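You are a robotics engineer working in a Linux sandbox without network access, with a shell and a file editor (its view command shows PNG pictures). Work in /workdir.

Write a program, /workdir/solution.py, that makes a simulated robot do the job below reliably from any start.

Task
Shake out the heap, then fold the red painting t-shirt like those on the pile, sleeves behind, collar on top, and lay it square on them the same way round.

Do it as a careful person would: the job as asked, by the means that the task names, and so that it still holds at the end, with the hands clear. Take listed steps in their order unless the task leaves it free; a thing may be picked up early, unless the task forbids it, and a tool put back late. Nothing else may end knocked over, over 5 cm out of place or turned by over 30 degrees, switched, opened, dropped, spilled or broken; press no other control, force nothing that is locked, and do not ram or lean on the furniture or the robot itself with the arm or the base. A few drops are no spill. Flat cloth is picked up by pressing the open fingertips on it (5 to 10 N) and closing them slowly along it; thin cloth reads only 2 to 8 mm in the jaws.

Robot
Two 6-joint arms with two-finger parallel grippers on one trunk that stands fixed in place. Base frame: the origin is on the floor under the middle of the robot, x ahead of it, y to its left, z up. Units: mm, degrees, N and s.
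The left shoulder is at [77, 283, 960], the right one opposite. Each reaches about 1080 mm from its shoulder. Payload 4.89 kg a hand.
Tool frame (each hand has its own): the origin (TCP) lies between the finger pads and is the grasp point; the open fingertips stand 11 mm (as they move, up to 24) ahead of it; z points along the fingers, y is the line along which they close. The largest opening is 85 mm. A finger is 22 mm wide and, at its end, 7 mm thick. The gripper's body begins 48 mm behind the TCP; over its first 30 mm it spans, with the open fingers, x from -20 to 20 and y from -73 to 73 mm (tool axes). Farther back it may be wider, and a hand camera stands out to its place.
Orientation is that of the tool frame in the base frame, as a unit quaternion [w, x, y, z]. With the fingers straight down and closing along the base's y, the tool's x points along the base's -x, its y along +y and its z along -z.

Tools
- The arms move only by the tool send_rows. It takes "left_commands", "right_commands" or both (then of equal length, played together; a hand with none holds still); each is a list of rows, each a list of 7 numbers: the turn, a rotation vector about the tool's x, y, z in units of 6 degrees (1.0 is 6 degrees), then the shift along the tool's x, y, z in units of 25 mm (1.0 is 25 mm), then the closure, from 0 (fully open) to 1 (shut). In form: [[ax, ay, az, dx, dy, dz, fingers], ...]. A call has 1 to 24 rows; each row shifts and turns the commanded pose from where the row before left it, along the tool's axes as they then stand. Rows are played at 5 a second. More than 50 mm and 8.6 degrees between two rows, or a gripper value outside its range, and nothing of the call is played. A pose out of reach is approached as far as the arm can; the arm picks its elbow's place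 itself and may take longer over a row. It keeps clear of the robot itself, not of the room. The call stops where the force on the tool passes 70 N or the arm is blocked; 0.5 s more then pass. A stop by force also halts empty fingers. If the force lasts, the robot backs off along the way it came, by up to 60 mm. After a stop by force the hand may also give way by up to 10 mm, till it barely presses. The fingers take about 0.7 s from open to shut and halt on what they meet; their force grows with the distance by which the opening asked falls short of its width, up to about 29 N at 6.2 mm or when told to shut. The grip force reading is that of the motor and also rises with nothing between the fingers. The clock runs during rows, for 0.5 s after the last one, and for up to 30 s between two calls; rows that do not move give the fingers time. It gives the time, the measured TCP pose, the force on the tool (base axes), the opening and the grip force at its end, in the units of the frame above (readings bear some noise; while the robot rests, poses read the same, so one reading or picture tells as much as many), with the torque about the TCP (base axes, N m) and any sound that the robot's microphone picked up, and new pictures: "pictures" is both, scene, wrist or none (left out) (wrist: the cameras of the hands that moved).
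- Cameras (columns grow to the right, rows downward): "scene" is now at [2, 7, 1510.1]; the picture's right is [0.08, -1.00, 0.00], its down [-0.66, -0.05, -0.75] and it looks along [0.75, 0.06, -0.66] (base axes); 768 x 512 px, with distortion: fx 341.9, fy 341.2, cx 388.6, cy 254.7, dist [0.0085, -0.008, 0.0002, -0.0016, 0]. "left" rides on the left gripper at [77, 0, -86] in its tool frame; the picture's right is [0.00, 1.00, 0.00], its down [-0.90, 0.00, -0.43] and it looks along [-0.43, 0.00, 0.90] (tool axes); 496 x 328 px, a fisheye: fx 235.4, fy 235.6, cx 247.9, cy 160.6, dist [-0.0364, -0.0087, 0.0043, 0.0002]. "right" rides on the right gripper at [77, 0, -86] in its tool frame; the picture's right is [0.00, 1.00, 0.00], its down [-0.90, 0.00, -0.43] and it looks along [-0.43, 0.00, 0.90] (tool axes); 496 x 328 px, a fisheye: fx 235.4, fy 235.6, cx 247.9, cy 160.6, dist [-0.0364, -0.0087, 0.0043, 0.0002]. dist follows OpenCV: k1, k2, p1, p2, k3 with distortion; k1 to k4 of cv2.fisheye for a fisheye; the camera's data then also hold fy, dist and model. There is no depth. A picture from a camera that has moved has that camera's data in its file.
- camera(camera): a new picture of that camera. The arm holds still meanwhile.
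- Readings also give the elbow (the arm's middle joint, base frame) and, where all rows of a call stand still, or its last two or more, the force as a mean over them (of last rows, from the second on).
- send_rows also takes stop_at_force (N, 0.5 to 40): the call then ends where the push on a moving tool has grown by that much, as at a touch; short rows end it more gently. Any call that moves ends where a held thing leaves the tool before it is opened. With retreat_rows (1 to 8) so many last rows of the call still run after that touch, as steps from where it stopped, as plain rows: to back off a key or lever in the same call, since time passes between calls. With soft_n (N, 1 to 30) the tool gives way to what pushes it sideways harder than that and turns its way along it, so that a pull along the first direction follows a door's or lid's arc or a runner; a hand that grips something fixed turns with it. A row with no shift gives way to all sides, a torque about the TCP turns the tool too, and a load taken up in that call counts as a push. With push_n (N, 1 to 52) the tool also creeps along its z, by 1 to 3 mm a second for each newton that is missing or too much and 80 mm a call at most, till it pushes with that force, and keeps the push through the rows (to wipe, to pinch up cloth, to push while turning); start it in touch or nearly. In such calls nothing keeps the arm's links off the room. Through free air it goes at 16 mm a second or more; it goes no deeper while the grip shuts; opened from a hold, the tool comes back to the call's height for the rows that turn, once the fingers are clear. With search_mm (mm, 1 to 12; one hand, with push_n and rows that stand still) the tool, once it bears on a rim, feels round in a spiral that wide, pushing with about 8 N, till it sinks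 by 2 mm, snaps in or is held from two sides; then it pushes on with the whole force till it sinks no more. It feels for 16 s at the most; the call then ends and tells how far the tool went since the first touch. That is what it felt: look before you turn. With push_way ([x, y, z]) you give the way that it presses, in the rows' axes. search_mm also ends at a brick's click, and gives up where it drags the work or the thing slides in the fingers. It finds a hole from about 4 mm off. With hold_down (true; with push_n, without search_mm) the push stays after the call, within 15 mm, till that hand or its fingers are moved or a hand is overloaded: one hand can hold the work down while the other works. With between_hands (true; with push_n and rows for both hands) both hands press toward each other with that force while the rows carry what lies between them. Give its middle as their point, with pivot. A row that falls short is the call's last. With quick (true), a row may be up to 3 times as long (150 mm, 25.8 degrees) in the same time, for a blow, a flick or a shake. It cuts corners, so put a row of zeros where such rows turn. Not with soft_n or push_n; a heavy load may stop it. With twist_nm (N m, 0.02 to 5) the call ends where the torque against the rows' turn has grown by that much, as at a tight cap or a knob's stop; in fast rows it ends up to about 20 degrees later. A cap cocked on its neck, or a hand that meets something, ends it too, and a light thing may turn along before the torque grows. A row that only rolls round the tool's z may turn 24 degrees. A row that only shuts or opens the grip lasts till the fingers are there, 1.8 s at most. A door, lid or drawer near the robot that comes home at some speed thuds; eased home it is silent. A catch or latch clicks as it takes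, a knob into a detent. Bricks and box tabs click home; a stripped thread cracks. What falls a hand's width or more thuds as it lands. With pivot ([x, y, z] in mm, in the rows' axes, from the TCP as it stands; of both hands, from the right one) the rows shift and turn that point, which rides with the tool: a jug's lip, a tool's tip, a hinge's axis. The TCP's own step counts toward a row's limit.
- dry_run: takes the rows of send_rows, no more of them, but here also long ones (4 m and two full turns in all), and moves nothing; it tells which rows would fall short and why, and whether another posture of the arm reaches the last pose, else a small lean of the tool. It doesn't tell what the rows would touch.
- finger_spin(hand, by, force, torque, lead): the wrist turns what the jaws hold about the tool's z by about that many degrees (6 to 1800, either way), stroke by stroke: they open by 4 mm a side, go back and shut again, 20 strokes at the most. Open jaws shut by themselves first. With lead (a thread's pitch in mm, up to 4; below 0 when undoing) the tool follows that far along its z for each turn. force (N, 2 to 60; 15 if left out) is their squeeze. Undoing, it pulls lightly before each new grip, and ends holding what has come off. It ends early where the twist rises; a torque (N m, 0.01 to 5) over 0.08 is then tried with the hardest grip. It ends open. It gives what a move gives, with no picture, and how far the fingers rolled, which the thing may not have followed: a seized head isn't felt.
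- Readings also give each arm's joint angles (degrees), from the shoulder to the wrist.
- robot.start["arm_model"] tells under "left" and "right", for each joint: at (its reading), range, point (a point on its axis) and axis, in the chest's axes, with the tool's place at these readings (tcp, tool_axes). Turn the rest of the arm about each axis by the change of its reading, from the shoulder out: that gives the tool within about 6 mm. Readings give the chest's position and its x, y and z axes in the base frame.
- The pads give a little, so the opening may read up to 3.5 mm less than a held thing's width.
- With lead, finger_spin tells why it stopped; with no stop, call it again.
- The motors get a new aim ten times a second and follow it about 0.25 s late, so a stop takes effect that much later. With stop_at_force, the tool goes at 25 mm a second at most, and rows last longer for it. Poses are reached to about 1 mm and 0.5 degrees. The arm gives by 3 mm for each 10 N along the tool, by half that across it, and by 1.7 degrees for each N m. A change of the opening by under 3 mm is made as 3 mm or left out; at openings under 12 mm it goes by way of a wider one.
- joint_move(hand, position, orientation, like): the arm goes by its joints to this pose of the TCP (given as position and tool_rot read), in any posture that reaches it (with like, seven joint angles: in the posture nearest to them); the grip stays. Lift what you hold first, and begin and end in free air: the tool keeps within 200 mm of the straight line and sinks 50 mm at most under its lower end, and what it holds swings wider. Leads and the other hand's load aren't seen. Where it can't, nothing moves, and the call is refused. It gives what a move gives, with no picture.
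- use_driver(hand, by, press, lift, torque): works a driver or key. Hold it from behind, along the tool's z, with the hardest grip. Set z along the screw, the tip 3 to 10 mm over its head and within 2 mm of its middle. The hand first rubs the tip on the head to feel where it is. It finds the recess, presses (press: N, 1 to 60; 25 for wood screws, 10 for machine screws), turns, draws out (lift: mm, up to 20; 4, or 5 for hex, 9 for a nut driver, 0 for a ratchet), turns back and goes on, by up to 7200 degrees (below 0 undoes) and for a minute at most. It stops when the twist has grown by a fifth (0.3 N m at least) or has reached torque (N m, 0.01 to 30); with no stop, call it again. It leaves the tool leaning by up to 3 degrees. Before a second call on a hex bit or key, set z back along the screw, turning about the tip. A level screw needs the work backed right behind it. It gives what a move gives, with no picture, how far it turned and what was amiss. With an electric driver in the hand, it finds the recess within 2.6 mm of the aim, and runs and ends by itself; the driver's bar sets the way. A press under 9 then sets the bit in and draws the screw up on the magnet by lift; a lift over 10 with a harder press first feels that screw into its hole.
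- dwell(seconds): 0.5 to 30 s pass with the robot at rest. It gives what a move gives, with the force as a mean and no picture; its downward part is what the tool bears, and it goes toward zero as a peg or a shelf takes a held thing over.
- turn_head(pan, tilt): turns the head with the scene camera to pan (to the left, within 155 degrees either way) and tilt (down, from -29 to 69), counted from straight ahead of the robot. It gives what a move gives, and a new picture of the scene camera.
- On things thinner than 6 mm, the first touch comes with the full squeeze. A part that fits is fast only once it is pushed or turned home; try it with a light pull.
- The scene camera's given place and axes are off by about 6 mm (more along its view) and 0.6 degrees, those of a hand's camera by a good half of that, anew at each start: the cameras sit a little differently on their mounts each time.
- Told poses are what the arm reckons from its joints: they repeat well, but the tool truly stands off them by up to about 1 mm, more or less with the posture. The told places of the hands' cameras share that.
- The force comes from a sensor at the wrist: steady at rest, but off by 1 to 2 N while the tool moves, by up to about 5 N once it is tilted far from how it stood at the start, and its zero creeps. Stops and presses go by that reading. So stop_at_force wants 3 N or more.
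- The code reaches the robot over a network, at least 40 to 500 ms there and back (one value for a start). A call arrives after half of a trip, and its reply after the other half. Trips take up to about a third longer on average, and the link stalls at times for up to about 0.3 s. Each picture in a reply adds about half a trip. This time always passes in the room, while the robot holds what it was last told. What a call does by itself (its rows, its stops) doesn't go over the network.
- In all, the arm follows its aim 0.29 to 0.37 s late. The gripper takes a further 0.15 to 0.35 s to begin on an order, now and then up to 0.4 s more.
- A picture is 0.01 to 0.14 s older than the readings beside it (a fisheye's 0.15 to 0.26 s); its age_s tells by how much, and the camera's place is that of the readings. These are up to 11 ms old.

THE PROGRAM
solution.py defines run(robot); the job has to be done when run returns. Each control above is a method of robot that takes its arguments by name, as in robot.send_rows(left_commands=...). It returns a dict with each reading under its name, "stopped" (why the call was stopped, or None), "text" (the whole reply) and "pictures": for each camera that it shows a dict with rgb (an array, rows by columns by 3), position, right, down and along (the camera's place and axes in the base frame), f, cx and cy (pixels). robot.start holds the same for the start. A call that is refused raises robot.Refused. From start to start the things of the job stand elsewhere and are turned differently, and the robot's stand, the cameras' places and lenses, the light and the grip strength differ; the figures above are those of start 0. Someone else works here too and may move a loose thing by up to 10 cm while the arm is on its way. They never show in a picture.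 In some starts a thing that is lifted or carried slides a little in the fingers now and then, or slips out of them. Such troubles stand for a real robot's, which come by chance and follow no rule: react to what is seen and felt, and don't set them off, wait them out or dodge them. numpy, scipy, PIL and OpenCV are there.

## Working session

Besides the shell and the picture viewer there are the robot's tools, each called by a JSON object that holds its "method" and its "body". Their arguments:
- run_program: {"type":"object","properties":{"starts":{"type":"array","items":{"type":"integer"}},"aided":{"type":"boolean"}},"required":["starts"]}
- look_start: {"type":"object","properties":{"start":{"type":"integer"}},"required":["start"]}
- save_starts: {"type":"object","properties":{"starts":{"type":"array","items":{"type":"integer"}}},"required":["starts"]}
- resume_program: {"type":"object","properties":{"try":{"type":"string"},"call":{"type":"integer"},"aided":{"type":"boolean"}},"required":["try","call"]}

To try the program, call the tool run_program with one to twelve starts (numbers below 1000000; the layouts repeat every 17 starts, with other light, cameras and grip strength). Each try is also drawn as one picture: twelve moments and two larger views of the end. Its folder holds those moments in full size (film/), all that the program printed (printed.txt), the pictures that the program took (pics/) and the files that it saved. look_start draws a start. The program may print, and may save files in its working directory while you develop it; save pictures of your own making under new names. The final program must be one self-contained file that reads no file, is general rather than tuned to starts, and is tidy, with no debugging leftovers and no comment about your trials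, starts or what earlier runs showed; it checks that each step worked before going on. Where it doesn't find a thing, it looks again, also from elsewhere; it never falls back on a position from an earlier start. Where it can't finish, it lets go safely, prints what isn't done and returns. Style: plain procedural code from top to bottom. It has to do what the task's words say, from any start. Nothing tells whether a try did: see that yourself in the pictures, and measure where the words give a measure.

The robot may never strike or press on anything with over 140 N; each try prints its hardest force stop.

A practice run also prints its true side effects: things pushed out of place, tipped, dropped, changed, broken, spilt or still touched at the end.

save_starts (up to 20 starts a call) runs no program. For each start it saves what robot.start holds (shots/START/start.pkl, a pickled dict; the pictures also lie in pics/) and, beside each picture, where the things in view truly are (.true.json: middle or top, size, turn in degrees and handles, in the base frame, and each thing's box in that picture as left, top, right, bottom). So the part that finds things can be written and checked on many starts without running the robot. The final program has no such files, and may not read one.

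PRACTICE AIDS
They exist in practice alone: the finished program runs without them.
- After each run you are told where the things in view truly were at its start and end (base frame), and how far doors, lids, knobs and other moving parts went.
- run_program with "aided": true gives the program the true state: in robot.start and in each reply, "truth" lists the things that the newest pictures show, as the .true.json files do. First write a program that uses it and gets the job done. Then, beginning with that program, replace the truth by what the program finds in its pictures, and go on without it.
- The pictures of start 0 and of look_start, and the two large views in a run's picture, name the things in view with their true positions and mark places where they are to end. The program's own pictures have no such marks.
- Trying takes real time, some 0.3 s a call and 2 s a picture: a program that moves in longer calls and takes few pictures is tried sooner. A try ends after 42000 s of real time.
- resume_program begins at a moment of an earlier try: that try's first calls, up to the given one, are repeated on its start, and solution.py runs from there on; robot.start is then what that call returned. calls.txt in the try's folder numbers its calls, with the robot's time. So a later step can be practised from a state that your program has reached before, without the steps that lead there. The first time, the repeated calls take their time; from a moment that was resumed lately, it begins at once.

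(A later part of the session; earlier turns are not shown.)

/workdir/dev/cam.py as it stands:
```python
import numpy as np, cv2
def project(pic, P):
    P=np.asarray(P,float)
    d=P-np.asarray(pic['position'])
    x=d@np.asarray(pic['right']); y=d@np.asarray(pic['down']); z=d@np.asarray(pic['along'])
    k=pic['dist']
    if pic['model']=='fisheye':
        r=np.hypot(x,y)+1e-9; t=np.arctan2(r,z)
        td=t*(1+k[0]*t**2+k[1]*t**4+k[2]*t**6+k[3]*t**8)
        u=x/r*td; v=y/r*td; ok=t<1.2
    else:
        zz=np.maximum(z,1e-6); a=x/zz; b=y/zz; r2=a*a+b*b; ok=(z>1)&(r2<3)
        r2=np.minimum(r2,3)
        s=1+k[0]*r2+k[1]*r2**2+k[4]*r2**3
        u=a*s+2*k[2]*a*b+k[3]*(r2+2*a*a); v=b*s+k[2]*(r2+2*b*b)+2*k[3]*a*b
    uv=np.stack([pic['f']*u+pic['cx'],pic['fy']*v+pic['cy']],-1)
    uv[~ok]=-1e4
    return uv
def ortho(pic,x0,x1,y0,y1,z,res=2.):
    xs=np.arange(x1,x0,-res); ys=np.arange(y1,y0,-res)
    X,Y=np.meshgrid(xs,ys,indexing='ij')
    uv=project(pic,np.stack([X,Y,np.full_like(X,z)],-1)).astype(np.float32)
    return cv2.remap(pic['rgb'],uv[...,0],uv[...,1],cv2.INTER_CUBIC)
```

```bash
cd /workdir/runs; python3 - <<'E'
import re,glob
for run in ('008','011','012'):
    print(run)
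    for d in sorted(glob.glob(f'{run}_start*')):
        L=[re.match(r'#(\d+) (\S+) (\S+) real (\d+) sim ([\d.]+)',l) for l in open(d+'/log.txt')]; L=[m.groups() for m in L if m]
        dt=[(int(b[3])-int(a[3]),b[1],b[2],round(float(b[4])-float(a[4]),1),int(b[3])) for a,b in zip(L,L[1:])]
        print(' ',d[-2:],L[-1][3],sorted(dt)[::-1][:3])
E
cat 012_start68/printed.txt | tail; ls -la --time-style=full-iso 012_start68 012_start71 012_start73 012_start76 | grep -E "log|print"; ls -la --time-style=full-iso 012_start72/ | grep -E "log|print|k01[5-9]"
```

```text
008
  17 6403 [(440, 'sleeves', 'send22', 5.5, 2387), (403, 'diag', 'send1P', 5.9, 1947), (383, 'sleeves', 'send1P', 5.9, 2966)]
  19 5839 [(473, 'sleeves', 'send22', 6.2, 3297), (342, 'sleeves', 'send22', 5.4, 2448), (335, 'drag', 'send1P', 5.9, 1378)]
  23 5696 [(428, 'sleeves', 'send22', 5.7, 2133), (349, 'sideL', 'send1P', 5.8, 3935), (335, 'flat', 'send22', 5.7, 2940)]
  24 6705 [(492, 'sleeves', 'send22', 5.4, 3205), (358, 'sleeves', 'send22', 5.1, 2245), (331, 'diag', 'send22', 5.3, 1408)]
  25 5341 [(408, 'sleeves', 'send22', 5.4, 2276), (333, 'flat', 'send22', 5.3, 3006), (319, 'flat', 'send23', 6.3, 3604)]
  26 6561 [(408, 'sleeves', 'send22', 5.5, 2628), (401, 'sleeves', 'send1P', 6.1, 3244), (339, 'diag', 'send22', 5.9, 1646)]
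  28 5395 [(337, 'sleeves', 'send22', 5.2, 2173), (304, 'flat', 'send1P', 5.7, 3186), (293, 'heap', 'send1P', 5.7, 402)]
  30 4208 [(330, 'sideL', 'send1P', 5.8, 3924), (304, 'heap', 'send1P', 5.8, 401), (293, 'diag', 'send22', 5.4, 1393)]
  35 6088 [(390, 'sleeves', 'send22', 5.6, 2138), (355, 'flat', 'send1P', 5.9, 3345), (311, 'heap', 'send1P', 5.9, 418)]
  38 5812 [(487, 'sleeves', 'send22', 5.1, 2412), (378, 'diag', 'send1P', 5.7, 1925), (300, 'flat', 'send22', 5.1, 2900)]
  39 5674 [(370, 'sideR', 'send1P', 5.9, 3435), (336, 'flat', 'send22', 5.4, 2877), (330, 'sideL', 'send1P', 5.9, 4026)]
  48 6098 [(415, 'sideR', 'send1P', 5.8, 3166), (334, 'heap', 'send1P', 5.8, 462), (320, 'half', 'send24', 5.6, 5708)]
011
  51 6845 [(492, 'rope', 'send1P', 6.1, 1758), (416, 'diag', 'send1P', 6.1, 2767), (354, 'rope', 'send20', 5.2, 991)]
  53 5610 [(376, 'diag', 'send22', 5.3, 1768), (355, 'diag', 'send1P', 5.8, 2325), (351, 'sleeves', 'send22', 5.1, 2676)]
  55 6751 [(500, 'rope', 'send1P', 5.9, 1641), (343, 'diag', 'send1P', 5.9, 2442), (320, 'sleeves', 'send22', 5.3, 2762)]
  56 5784 [(540, 'rope', 'send1P', 5.7, 1604), (345, 'sleeves', 'send22', 5.3, 2723), (342, 'diag', 'send1P', 5.7, 2378)]
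  57 5859 [(418, 'rope', 'send1P', 5.8, 1658), (410, 'rope', 'send19', 4.6, 1032), (363, 'diag', 'send1P', 5.8, 2451)]
  59 5713 [(461, 'diag', 'send1P', 5.9, 2737), (426, 'rope', 'send19', 5.5, 1154), (425, 'heap', 'send1P', 5.9, 521)]
  60 6026 [(456, 'rope', 'send1P', 5.9, 1702), (418, 'rope', 'send20', 5.7, 1036), (395, 'sleeves', 'send22', 5.3, 2717)]
  61 6101 [(407, 'diag', 'send1P', 5.8, 2572), (401, 'heap', 'send1P', 5.8, 482), (388, 'rope', 'send20', 4.8, 1123)]
  62 5722 [(436, 'rope', 'send20', 5.5, 1138), (390, 'heap', 'send1P', 5.7, 472), (315, 'diag', 'send1P', 5.7, 2865)]
  64 6749 [(454, 'rope', 'send1P', 5.8, 1859), (413, 'diag', 'send1P', 5.7, 2845), (399, 'heap', 'send1P', 5.7, 488)]
  65 6314 [(511, 'rope', 'send1P', 6.0, 1593), (455, 'diag', 'send1P', 5.9, 2595), (379, 'sleeves', 'send22', 5.5, 2974)]
  67 6231 [(375, 'diag', 'send24', 6.3, 2432), (342, 'rope', 'send1P', 6.2, 2057), (341, 'diag', 'send1P', 6.2, 3015)]
012
  68 980 [(284, 'heap', 'send15', 6.1, 624), (238, 'rope', 'send20', 5.7, 862), (227, 'heap', 'send1P', 2.4, 340)]
  69 5895 [(484, 'rope', 'send1P', 5.6, 1420), (424, 'diag', 'send23', 5.6, 1844), (258, 'rope', 'send19', 5.4, 825)]
  71 860 [(238, 'heap', 'send1P', 3.0, 340), (198, 'rope', 'send20', 4.9, 734), (196, 'heap', 'send15', 4.5, 536)]
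  72 1922 [(715, 'diag', 'send12', 10.6, 1920), (302, 'rope', 'send1P', 3.6, 1205), (254, 'heap', 'send1P', 3.1, 360)]
  73 901 [(247, 'heap', 'send1P', 2.9, 361), (245, 'rope', 'send19', 5.4, 787), (181, 'heap', 'send15', 4.2, 542)]
  75 5998 [(530, 'diag', 'send22', 5.2, 1734), (302, 'heap', 'send1P', 4.2, 421), (285, 'rope', 'send1P', 3.4, 1204)]
  76 1009 [(264, 'heap', 'send1P', 3.3, 380), (246, 'rope', 'send19', 5.5, 858), (232, 'heap', 'send15', 4.9, 612)]
  77 5415 [(374, 'rope', 'send1P', 5.7, 1262), (262, 'rope', 'send1P', 5.7, 1890), (250, 'rope', 'send4', 2.4, 1512)]
  78 6755 [(702, 'rope', 'send12', 8.7, 1776), (373, 'heap', 'send1P', 5.9, 493), (210, 'sleeveR', 'send1P', 6.0, 5102)]
  79 1852 [(689, 'diag', 'send12', 8.0, 1849), (291, 'rope', 'send1P', 3.5, 1160), (224, 'heap', 'send15', 4.0, 540)]
  82 1909 [(688, 'diag', 'send12', 8.3, 1907), (313, 'rope', 'send1P', 3.8, 1219), (278, 'heap', 'send1P', 3.2, 395)]
  84 5647 [(472, 'diag', 'send23', 5.3, 1850), (469, 'rope', 'send1P', 5.6, 1378), (235, 'heap', 'send14', 4.5, 566)]
-rw-r--r--  1 agent agent   4478 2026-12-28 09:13:16.376945386 +0000 log.txt
-rw-r--r--  1 agent agent      0 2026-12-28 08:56:55.548899978 +0000 printed.txt
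-rw-r--r--  1 agent agent   4454 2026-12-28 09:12:24.820943211 +0000 log.txt
-rw-r--r--  1 agent agent      0 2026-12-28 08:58:04.452701772 +0000 printed.txt
-rw-r--r--  1 agent agent   4481 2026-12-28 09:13:11.008945159 +0000 log.txt
-rw-r--r--  1 agent agent      0 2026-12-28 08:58:09.271400079 +0000 printed.txt
-rw-r--r--  1 agent agent   4459 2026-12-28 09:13:43.345117480 +0000 log.txt
-rw-r--r--  1 agent agent      0 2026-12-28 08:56:53.851055184 +0000 printed.txt
-rw-r--r--  1 agent agent  980092 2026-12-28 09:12:36.883773343 +0000 k015_rope.pkl
-rw-r--r--  1 agent agent  980110 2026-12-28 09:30:02.937675049 +0000 k018_diag.pkl
-rw-r--r--  1 agent agent 1181193 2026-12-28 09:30:05.730597166 +0000 k019_fail.pkl
-rw-r--r--  1 agent agent    7315 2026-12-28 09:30:05.724987958 +0000 log.txt
-rw-r--r--  1 agent agent     134 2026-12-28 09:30:02.937675049 +0000 printed.txt
```

```bash
cd /workdir/runs; python3 - <<'E'
import re,glob,numpy as np
rows=[]
for d in sorted(glob.glob('011_start*')+glob.glob('012_start*')):
    L=[re.match(r'#(\d+) (\S+) (\S+) real (\d+) sim ([\d.]+) l:(\[.*?\]) g(\S+) f(\S+) F(\[.*?\]) r:(\[.*?\]) g(\S+) f(\S+) F(\[.*?\])(.*)',l) for l in open(d+'/log.txt')]; L=[m.groups() for m in L if m]
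    for a,b in zip(L,L[1:]):
        if b[2]=='send1P':
            hs=[]
            for k in (5,9):
                if float(a[k+1])>20 and float(b[k+1])<20: hs.append((eval(a[k])[2],eval(a[k+3])[2],eval(b[k])[2],eval(b[k+3])[2],float(b[k+1])))
            rows.append((round(float(b[4])-float(a[4]),1),int(b[3])-int(a[3]),d[2:3]+d[-2:],b[1],hs,b[13].strip()[:60]))
rows.sort()
print(len(rows),np.histogram([r[0] for r in rows],bins=[0,2,2.5,3,3.5,4,4.5,5,5.5,7]))
for r in rows[::9]: print(r)
for r in rows[-45::2]: print(r)
E
```

```text
200 (array([16, 32, 43, 28, 13,  1,  0,  0, 67]), array([0. , 2. , 2.5, 3. , 3.5, 4. , 4.5, 5. , 5.5, 7. ]))
(1.5, 45, '277', 'sleeveR', [(29, 4, 30, 6, 4.0)], '')
(1.8, 70, '161', 'hemL', [(29, 3, 31, 8, 5.3)], '')
(2.0, 67, '157', 'sleeves', [(28, 0, 28, 6, 3.3)], '')
(2.1, 90, '159', 'half', [(35, 1, 30, 8, 0.3)], '')
(2.3, 91, '160', 'sleeveR', [(28, 1, 30, 8, 6.4)], '')
(2.4, 96, '162', 'half', [(33, 0, 30, 8, 4.3), (33, 1, 30, 7, 4.0)], '')
(2.5, 104, '151', 'sleeveR', [(28, 1, 30, 6, 6.1)], '')
(2.6, 103, '161', 'half', [(33, 1, 30, 5, 0.0), (33, 0, 32, 6, 2.9)], '')
(2.7, 113, '156', 'hemL', [(28, 1, 29, 7, 3.6)], '')
(2.8, 210, '165', 'heap', [(26, 1, 29, 8, 6.7)], '')
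(2.9, 247, '273', 'heap', [(27, 1, 29, 8, 6.9)], '')
(3.1, 254, '272', 'heap', [(27, 0, 29, 6, 7.8)], '')
(3.3, 154, '156', 'half', [(33, 1, 28, 8, 1.6), (33, 1, 31, 7, 3.6)], '')
(3.4, 169, '164', 'sleeves', [(29, -2, 27, 8, 4.0)], '')
(3.7, 134, '269', 'sleeves', [(28, 0, 28, 7, 4.4), (29, 0, 29, 7, 3.2)], '')
(5.6, 484, '269', 'rope', [(30, -1, 28, 10, 5.3), (30, 1, 30, 6, 5.5)], '')
(5.7, 259, '162', 'rope', [(29, 1, 16, 6, 1.6)], '')
(5.7, 540, '156', 'rope', [(30, 0, 29, 8, 4.4), (29, 2, 30, 8, 6.4)], '')
(5.8, 268, '160', 'half', [(33, 0, 30, 8, 7.2), (33, 0, 30, 6, 2.0)], '')
(5.8, 454, '164', 'rope', [(30, 0, 29, 6, 4.4), (31, 2, 32, 8, 9.2)], '')
(5.9, 425, '159', 'heap', [(27, 1, 30, 6, 8.0)], '')
(6.0, 267, '165', 'sleeveL', [(28, 2, 30, 7, 6.7)], '')
(6.2, 341, '167', 'diag', [(30, 0, 28, 7, 3.6), (30, 1, 29, 6, 7.2)], '')
(5.8, 151, '275', 'sleeveR', [(28, 2, 29, 7, 3.6)], '')
(5.8, 204, '157', 'hemL', [(28, 0, 28, 7, 4.8)], '')
(5.8, 215, '157', 'sleeves', [(30, 0, 31, 7, 3.3)], '')
(5.8, 255, '155', 'sleeveR', [(28, 0, 29, 8, 6.4)], '')
(5.8, 274, '161', 'sleeveL', [(29, 2, 31, 7, 7.9)], '')
(5.8, 363, '157', 'diag', [(30, 0, 28, 7, 4.1), (30, 2, 31, 6, 7.0)], '')
(5.8, 401, '161', 'heap', [(28, 1, 29, 7, 7.9)], '')
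(5.8, 418, '157', 'rope', [(30, 1, 30, 7, 4.8), (30, 1, 30, 7, 7.8)], '')
(5.8, 454, '164', 'rope', [(30, 0, 29, 6, 4.4), (31, 2, 32, 8, 9.2)], '')
(5.9, 164, '278', 'diag', [(30, -1, 29, 7, 4.9), (30, 0, 27, 7, 1.6)], '')
(5.9, 225, '159', 'sleeves', [(28, 1, 29, 7, 6.1), (28, 0, 29, 7, 4.5)], '')
(5.9, 246, '160', 'sleeveL', [(28, 3, 30, 7, 7.2)], '')
(5.9, 373, '278', 'heap', [(27, 1, 30, 7, 8.1)], '')
(5.9, 455, '165', 'diag', [(30, 0, 28, 6, 3.8), (30, 0, 30, 7, 8.0)], '')
(5.9, 461, '159', 'diag', [(30, 0, 29, 7, 1.9), (29, 1, 31, 7, 6.4)], '')
(6.0, 186, '278', 'rope', [(27, 2, 31, 7, 7.3)], '')
(6.0, 212, '159', 'sleeveR', [(29, 1, 30, 7, 7.2)], '')
(6.0, 267, '165', 'sleeveL', [(28, 2, 30, 7, 6.7)], '')
(6.0, 376, '165', 'draw', [(38, 1, 32, 6, 7.0), (37, 1, 33, 7, 6.4)], '')
(6.1, 201, '167', 'hemR', [(28, 0, 28, 6, 5.2)], '')
(6.1, 416, '151', 'diag', [(29, 0, 28, 8, 4.3), (31, 2, 32, 8, 4.3)], '')
(6.2, 292, '151', 'draw', [(40, 2, 36, 7, 6.4), (40, 1, 34, 7, 8.7)], '')
(6.2, 342, '167', 'rope', [(30, 0, 29, 7, 4.0)], '')
```

```bash
cd /workdir/runs; for s in 69 75 77 78 84; do echo "== $s"; grep -E "^SWING|^pile felt|^table felt|^shape (flat|strip|packet)|MISSED|^spots|^back" 012_start$s/log.txt | cut -c1-120; done
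```

```text
== 69
table felt 738.0
pile felt 41.0
SWING 0 out 285.0 u [290, 338] z [4, 9] w 318 open 0.63
SWING 1 out 285.0 u [353, 324] z [4, 4] w 329 open 0.65
SWING 2 out 285.0 u [353, 307] z [4, 5] w 328 open 0.63
SWING 3 out 285.0 u [282, 338] z [3, 4] w 299 open 0.64
SWING 4 out 285.0 u [354, 336] z [4, 6] w 309 open 0.66
SWING 5 out 285.0 u [21, 172] z [3, 3] w 232 open 0.39
SWING 6 out 285.0 u [281, 304] z [4, 4] w 296 open 0.6
SWING 7 out 285.0 u [288, 307] z [12, 4] w 319 open 0.63
SWING 8 out 285.0 u [352, 345] z [4, 6] w 325 open 0.68
spots 0
spots 0 area 174308.0
shape flat [155. 281.] -8.5 len 476 
shape strip [165. 289.] -9.1 len 478 
shape packet [429. 241.] -6.7 len 258 
== 75
table felt 738.0
pile felt 39.3
SWING 0 out 285.0 u [327, 333] z [4, 10] w 353 open 0.69
SWING 1 out 285.0 u [350, 348] z [4, 14] w 348 open 0.71
SWING 2 out 285.0 u [349, 349] z [4, 14] w 347 open 0.71
SWING 3 out 285.0 u [304, 352] z [4, 14] w 343 open 0.68
SWING 4 out 285.0 u [354, 353] z [4, 15] w 350 open 0.73
SWING 5 out 285.0 u [35, 62] z [3, 4] w 334 open 0.43
SWING 6 out 285.0 u [284, 245] z [7, 3] w 349 open 0.63
SWING 7 out 285.0 u [291, 272] z [4, 3] w 345 open 0.67
SWING 8 out 285.0 u [352, 362] z [11, 5] w 337 open 0.74
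SWING 4 out 285.0 u [355, 367] z [4, 14] w 344 open 0.74
spots 0
spots 0 area 167892.0
shape flat [121. 270.] -7.9 len 472 
shape strip [135. 266.] -5.6 len 469 
shape packet [390. 228.] 3.2 len 259 
== 77
table felt 737.6
pile felt 37.4
MISSED ['right']
SWING 0 out 285.0 u [246, 255] z [4, 3] w 348 open 0.57
SWING 1 out 285.0 u [359, 369] z [8, 4] w 357 open 0.69
SWING 2 out 285.0 u [361, 365] z [10, 4] w 341 open 0.69
SWING 3 out 285.0 u [297, 235] z [4, 3] w 346 open 0.6
SWING 4 out 285.0 u [367, 372] z [4, 6] w 359 open 0.7
SWING 5 out 285.0 u [56, -42] z [5, 11] w 355 open 0.39
SWING 6 out 285.0 u [243, 240] z [4, 3] w 355 open 0.6
SWING 7 out 285.0 u [274, 250] z [4, 3] w 330 open 0.63
SWING 8 out 285.0 u [356, 284] z [4, 12] w 329 open 0.64
SWING 4 out 285.0 u [371, 373] z [4, 7] w 357 open 0.71
spots 0
spots 0 area 177456.0
shape flat [158. 290.] -0.4 len 480 
shape strip [162. 295.] -0.0 len 478 
shape packet [421. 282.] 5.7 len 246 
== 78
table felt 738.2
pile felt 40.1
SWING 0 out 285.0 u [250, 237] z [3, 5] w 304 open 0.59
SWING 1 out 285.0 u [360, 389] z [4, 4] w 349 open 0.74
SWING 2 out 285.0 u [358, 392] z [4, 6] w 357 open 0.73
SWING 3 out 285.0 u [292, 241] z [4, 4] w 315 open 0.64
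SWING 4 out 285.0 u [362, 394] z [4, 9] w 359 open 0.75
SWING 5 out 285.0 u [58, -25] z [4, 8] w 344 open 0.42
SWING 6 out 285.0 u [287, 279] z [4, 3] w 305 open 0.6
SWING 7 out 285.0 u [284, 278] z [3, 4] w 311 open 0.66
SWING 8 out 285.0 u [357, 283] z [4, 3] w 335 open 0.71
SWING 4 out 285.0 u [362, 398] z [4, 4] w 356 open 0.78
spots 0
spots 0 area 171560.0
shape flat [ -1. 266.] -8.4 len 470 
shape strip [  4. 264.] -8.4 len 479 
MISSED ['left']
shape packet [271. 214.] -4.1 len 254 
== 84
table felt 737.8
pile felt 39.8
SWING 0 out 285.0 u [355, 355] z [4, 4] w 336 open 0.69
SWING 1 out 285.0 u [355, 362] z [5, 13] w 355 open 0.71
SWING 2 out 285.0 u [355, 363] z [12, 5] w 336 open 0.71
SWING 3 out 285.0 u [356, 358] z [4, 4] w 326 open 0.73
SWING 4 out 285.0 u [360, 366] z [4, 7] w 354 open 0.73
SWING 5 out 285.0 u [71, 71] z [3, 3] w 170 open 0.45
SWING 6 out 285.0 u [274, 245] z [4, 4] w 343 open 0.61
SWING 7 out 285.0 u [275, 268] z [4, 3] w 348 open 0.66
SWING 8 out 285.0 u [360, 367] z [4, 8] w 361 open 0.74
spots 0
spots 0 area 173676.0
shape flat [171. 347.] -19.7 len 474 
shape strip [178. 362.] -23.0 len 470 
shape packet [426. 265.] -19.4 len 258 
```

```bash
cd /workdir/dev; python3 kv.py 012 5 360 flat.-1:left:c,hemL.-1:left:c,half.-1:left:c,laid.0:left:c,fin.-1:scene:c 69 75 77 78 84; cd ../runs; for s in 69 75 77 78 84; do echo "== $s"; sed -n '/^shape strip/,$p' 012_start$s/log.txt | grep -E "^     [LR]|^   P|^final|^return|^#[0-9]+ (draw|laid|return) send[0-9]{2}" | uniq | cut -c1-140 | awk '/^   P/{printf "%s", $0; p=1; next} {if(p) print ""; p=0; print}' | cut -c1-200; done
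```

```text
== 69
     L [102, 107, 110, 111, 110, 108, 107, 106, 105, 106, 104, 105, 105, 105, 106, 106, 106, 104, 102, 100, 98, 100, 103] 
     R [-106, -106, -105, -106, -106, -106, -107, -106, -106, -107, -107, -108, -108, -108, -108, -107, -106, -105, -101, -99, -97, -94, -91
     L [104, 103, 103, 102, 101, 101, 100, 103, 103, 103, 104, 104] 
     R [-104, -103, -103, -88, -100, -101, -100, -99, -99, -100, -104, -105]
   P [229. 747.  33.] 13   P [239. 759.  12.] 10   P [267. 256.  12.] -12   P [258. 263.  33.] -9   P [267. 256.  12.] -12   P [258. 263.  33.] -9   P [267. 256.  12.] -12
#67 draw send15 real 5686 sim 224.8 l:[173, 371, 86] g8.5 f15.1 F[0, -2, 0] r:[152, 188, 86] g8.1 f24.1 F[2, 1, 1]  
   P [258. 263.  33.] -9   P [267. 256.  12.] -12
#68 laid send11 real 5767 sim 228.4 l:[254, 210, 329] g85.1 f0.0 F[0, -1, 0] r:[179, -375, 271] g85.1 f0.1 F[0, 1, 1]  
   P [258. 263.  33.] -9   P [267. 256.  12.] -12
final off -1 -1 turn 2 size 246 x 223 fill 0.96
   P [258. 263.  33.] -9   P [267. 256.  12.] -12
return: off [-29. 484.   0.] turn 22
#71 return send24 real 5855 sim 235.8 l:[249, 635, 15] g85.1 f0.2 F[1, -3, 1] r:[179, -375, 271] g85.1 f0.1 F[0, 0, 0]  
   P [235. 756.  12.] 14   P [226. 748.  33.] 16
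#72 return send14 real 5894 sim 239.3 l:[225, 693, 301] g85.1 f0.1 F[0, -1, 0] r:[181, -374, 270] g85.1 f0.0 F[0, 0, 0]  
   P [226. 748.  33.] 16   P [235. 756.  12.] 14
return: off [ 4. -1.  0.] turn -3
final off -1 -1 turn 2 size 247 x 223 fill 0.96
   P [226. 748.  33.] 16   P [235. 756.  12.] 14
== 75
     L [106, 120, 119, 120, 119, 117, 115, 113, 110, 110, 110, 110, 109, 107, 107, 105, 101, 99, 97, 95, 92, 89, 91] 
     R [-105, -112, -115, -118, -119, -120, -120, -120, -120, -118, -116, -116, -112, -110, -106, -104, -98, -96, -91, -92, -92, -94, -96]
     L [107, 120, 117, 116, 115, 116, 117, 117, 118, 117, 118, 119] 
     R [-122, -118, -116, -116, -116, -115, -114, -115, -118, -118, -119, -120]
   P [235. 710.  33.] -1   P [244. 712.  12.] -4   P [231. 220.  12.] -1   P [222. 219.  33.] 1   P [231. 220.  12.] -1   P [222. 219.  33.] 1   P [231. 220.  12.] -1
#66 draw send15 real 5718 sim 232.5 l:[136, 324, 87] g7.7 f14.5 F[0, -1, 0] r:[126, 118, 87] g8.3 f19.9 F[0, 0, 1]  
   P [184. 224.  33.] -4   P [231. 220.  12.] -1
#67 laid send10 real 5783 sim 236.1 l:[220, 167, 330] g85.2 f0.0 F[0, -1, 0] r:[155, -334, 269] g85.2 f0.0 F[0, 0, -1]  
   P [184. 224.  33.] -4   P [231. 220.  12.] -1
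final off -5 -2 turn -4 size 227 x 240 fill 0.98
   P [184. 224.  33.] -4   P [231. 220.  12.] -1
return: off [ 12. 491.   0.] turn -3
#70 return send24 real 5939 sim 243.8 l:[225, 598, 14] g85.2 f0.5 F[0, -2, 0] r:[155, -334, 269] g85.2 f0.2 F[0, 0, 0]  
   P [236. 712.  12.] -1   P [190. 723.  33.] -4
#71 return send14 real 5996 sim 247.6 l:[231, 656, 299] g85.2 f0.0 F[0, -1, -1] r:[156, -334, 270] g85.2 f0.0 F[0, 0, 0]  
   P [190. 723.  33.] -4   P [236. 712.  12.] -1
return: off [ 6. -9.  0.] turn -4
final off -5 -2 turn -4 size 227 x 236 fill 0.97
   P [190. 723.  33.] -4   P [236. 712.  12.] -1
== 77
     L [99, 105, 109, 119, 119, 117, 115, 113, 111, 111, 111, 109, 107, 107, 107, 105, 103, 99, 105, 107, 101, 89, 89] 
     R [-99, -105, -115, -115, -115, -115, -115, -115, -113, -111, -109, -109, -111, -111, -111, -109, -109, -107, -103, -93, -89, -87, -89]
     L [105, 105, 104, 102, 103, 104, 105, 105, 104, 105, 107, 102] 
     R [-100, -102, -103, -104, -104, -106, -106, -97, -98, -105, -106, -101]
   P [192. 681.  33.] -18   P [202. 682.  12.] -21   P [269. 271.  12.] 2   P [257. 268.  33.] 4   P [269. 271.  12.] 2   P [257. 268.  33.] 4   P [269. 271.  12.] 2
#69 draw send15 real 5119 sim 231.7 l:[152, 355, 85] g6.8 f43.1 F[1, -2, 0] r:[159, 163, 86] g5.5 f34.0 F[0, 2, 0]  
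   P [257. 268.  33.] 4   P [269. 271.  12.] 2   P [257. 268.  33.] 4   P [269. 271.  12.] 2
final off -7 4 turn 0 size 241 x 227 fill 0.94
   P [257. 268.  33.] 4   P [269. 271.  12.] 2
return: off [-67. 415.   0.] turn -23
#73 return send24 real 5296 sim 242.8 l:[191, 561, 15] g85.2 f1.2 F[-1, -2, 2] r:[176, -230, 271] g84.8 f0.1 F[1, 0, 0]  
   P [240. 662.  12.] -17   P [233. 669.  33.] -15
#74 return send13 real 5338 sim 246.2 l:[231, 614, 300] g85.2 f0.1 F[0, 0, -1] r:[176, -231, 271] g84.8 f0.0 F[0, 0, 0]  
   P [233. 669.  33.] -15   P [240. 662.  12.] -17
return: off [-41.  12.   0.] turn -4
#75 return send14 real 5395 sim 249.8 l:[304, 635, 15] g85.2 f0.2 F[2, 0, 0] r:[176, -230, 271] g84.8 f0.1 F[0, 0, 0]  
   P [184. 685.  12.] -21   P [177. 689.  33.] -19   P [184. 685.  12.] -21
return: off [16. -8.  0.] turn 1
final off -7 4 turn 0 size 244 x 226 fill 0.94
   P [177. 689.  33.] -19   P [184. 685.  12.] -21
== 78
     L [108, 109, 107, 110, 110, 110, 108, 110, 109, 109, 110, 110, 109, 109, 108, 108, 107, 106, 102, 100, 97, 96, 97] 
     R [-109, -99, -101, -109, -109, -109, -110, -110, -110, -110, -109, -109, -112, -112, -112, -111, -109, -108, -102, -90, -88, -89, -89]
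     L [101, 103, 104, 106, 105, 105, 104, 103, 103, 96, 98, 101] 
     R [-107, -108, -105, -103, -104, -105, -103, -102, -102, -103, -105, -102]
   P [204. 635.  33.] -19   P [214. 636.  12.] -22   P [108. 224.  12.] -9   P [ 99. 229.  33.] -7   P [108. 224.  12.] -9   P [ 99. 229.  33.] -7   P [108. 224.  12.] -9
#81 draw send10 real 6559 sim 304.5 l:[11, 331, 86] g6.8 f32.1 F[0, -1, 0] r:[-16, 156, 88] g8.4 f28.7 F[1, 0, 1]  
   P [ 61. 236.  33.] -13   P [108. 224.  12.] -9
#82 laid send10 real 6653 sim 308.5 l:[92, 169, 330] g85.3 f0.1 F[0, 1, 0] r:[28, -341, 270] g84.8 f0.1 F[0, 0, 0]  
   P [ 61. 236.  33.] -13   P [108. 224.  12.] -9
final off -11 0 turn 0 size 239 x 213 fill 0.96
   P [ 61. 236.  33.] -13   P [108. 224.  12.] -9
return: off [106. 408.   0.] turn -12
#85 return send24 real 6730 sim 316.6 l:[159, 521, 15] g85.3 f0.6 F[-2, 0, 0] r:[28, -341, 270] g84.8 f0.0 F[0, 0, 0]  
   P [207. 623.  12.] -18   P [165. 644.  33.] -22
#86 return send13 real 6753 sim 320.5 l:[198, 575, 300] g85.3 f0.0 F[0, 1, 0] r:[29, -341, 270] g84.8 f0.1 F[0, 0, 0]  
   P [165. 645.  33.] -22   P [208. 623.  12.] -18
return: off [5. 5. 0.] turn -3
final off -11 0 turn 0 size 239 x 214 fill 0.98
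   P [165. 645.  33.] -22   P [208. 623.  12.] -18
== 84
     L [97, 108, 108, 107, 107, 104, 103, 102, 102, 100, 101, 101, 100, 99, 98, 96, 93, 90, 87, 87, 88, 86, 88] 
     R [-99, -101, -104, -104, -104, -104, -104, -104, -104, -103, -102, -100, -98, -99, -98, -96, -95, -93, -88, -87, -83, -78, -74]
     L [101, 104, 104, 103, 102, 103, 99, 105, 106, 108, 109, 110] 
     R [-101, -100, -99, -104, -130, -134, -127, -116, -111, -108, -105, -107]
   P [191. 792.  33.] -23   P [201. 796.  12.] -26   P [285. 754.  33.] -20   P [291. 758.  12.] -23   P [285. 754.  33.] -20   P [291. 758.  12.] -23   P [267. 330.  12.] -24   P [262. 329.  33.] -21
#68 draw send11 real 5243 sim 221.2 l:[212, 440, 86] g8.8 f28.4 F[-1, -1, 1] r:[135, 283, 85] g6.8 f25.4 F[2, 0, 0]  
   P [253. 335.  33.] -26   P [265. 331.  12.] -25
#69 laid send12 real 5330 sim 225.1 l:[262, 273, 330] g84.8 f0.1 F[0, 1, 1] r:[284, -381, 273] g85.2 f0.0 F[0, 0, 0]  
   P [253. 335.  33.] -26   P [265. 331.  12.] -25
final off -9 -3 turn -2 size 244 x 234 fill 0.93
   P [253. 335.  33.] -26   P [265. 331.  12.] -25
return: off [-70. 465.   0.] turn -2
#72 return send24 real 5494 sim 232.7 l:[303, 615, 15] g84.8 f0.1 F[0, 0, 1] r:[284, -381, 273] g85.2 f0.0 F[0, 0, 0]  
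   P [349. 724.  12.] -23   P [337. 730.  33.] -25
#73 return send13 real 5562 sim 236.8 l:[350, 670, 300] g84.8 f0.1 F[0, 0, 1] r:[285, -382, 270] g85.2 f0.1 F[0, 0, 0]  
   P [337. 730.  33.] -25   P [349. 724.  12.] -23
return: off [-156.   69.    0.] turn -3
#75 return send24 real 5613 sim 243.4 l:[311, 740, 16] g85.2 f0.6 F[2, 0, 1] r:[285, -382, 270] g85.2 f0.1 F[0, 0, 0]  
   P [192. 796.  12.] -26   P [182. 800.  33.] -28
#76 return send17 real 5646 sim 247.7 l:[194, 741, 300] g84.8 f0.1 F[0, 0, 1] r:[285, -382, 270] g85.2 f0.0 F[0, 0, 0]  
   P [182. 800.  33.] -28   P [192. 796.  12.] -26
return: off [ 0. -0.  0.] turn 0
final off -9 -3 turn -2 size 244 x 230 fill 0.94
   P [182. 800.  33.] -28   P [192. 796.  12.] -26
```

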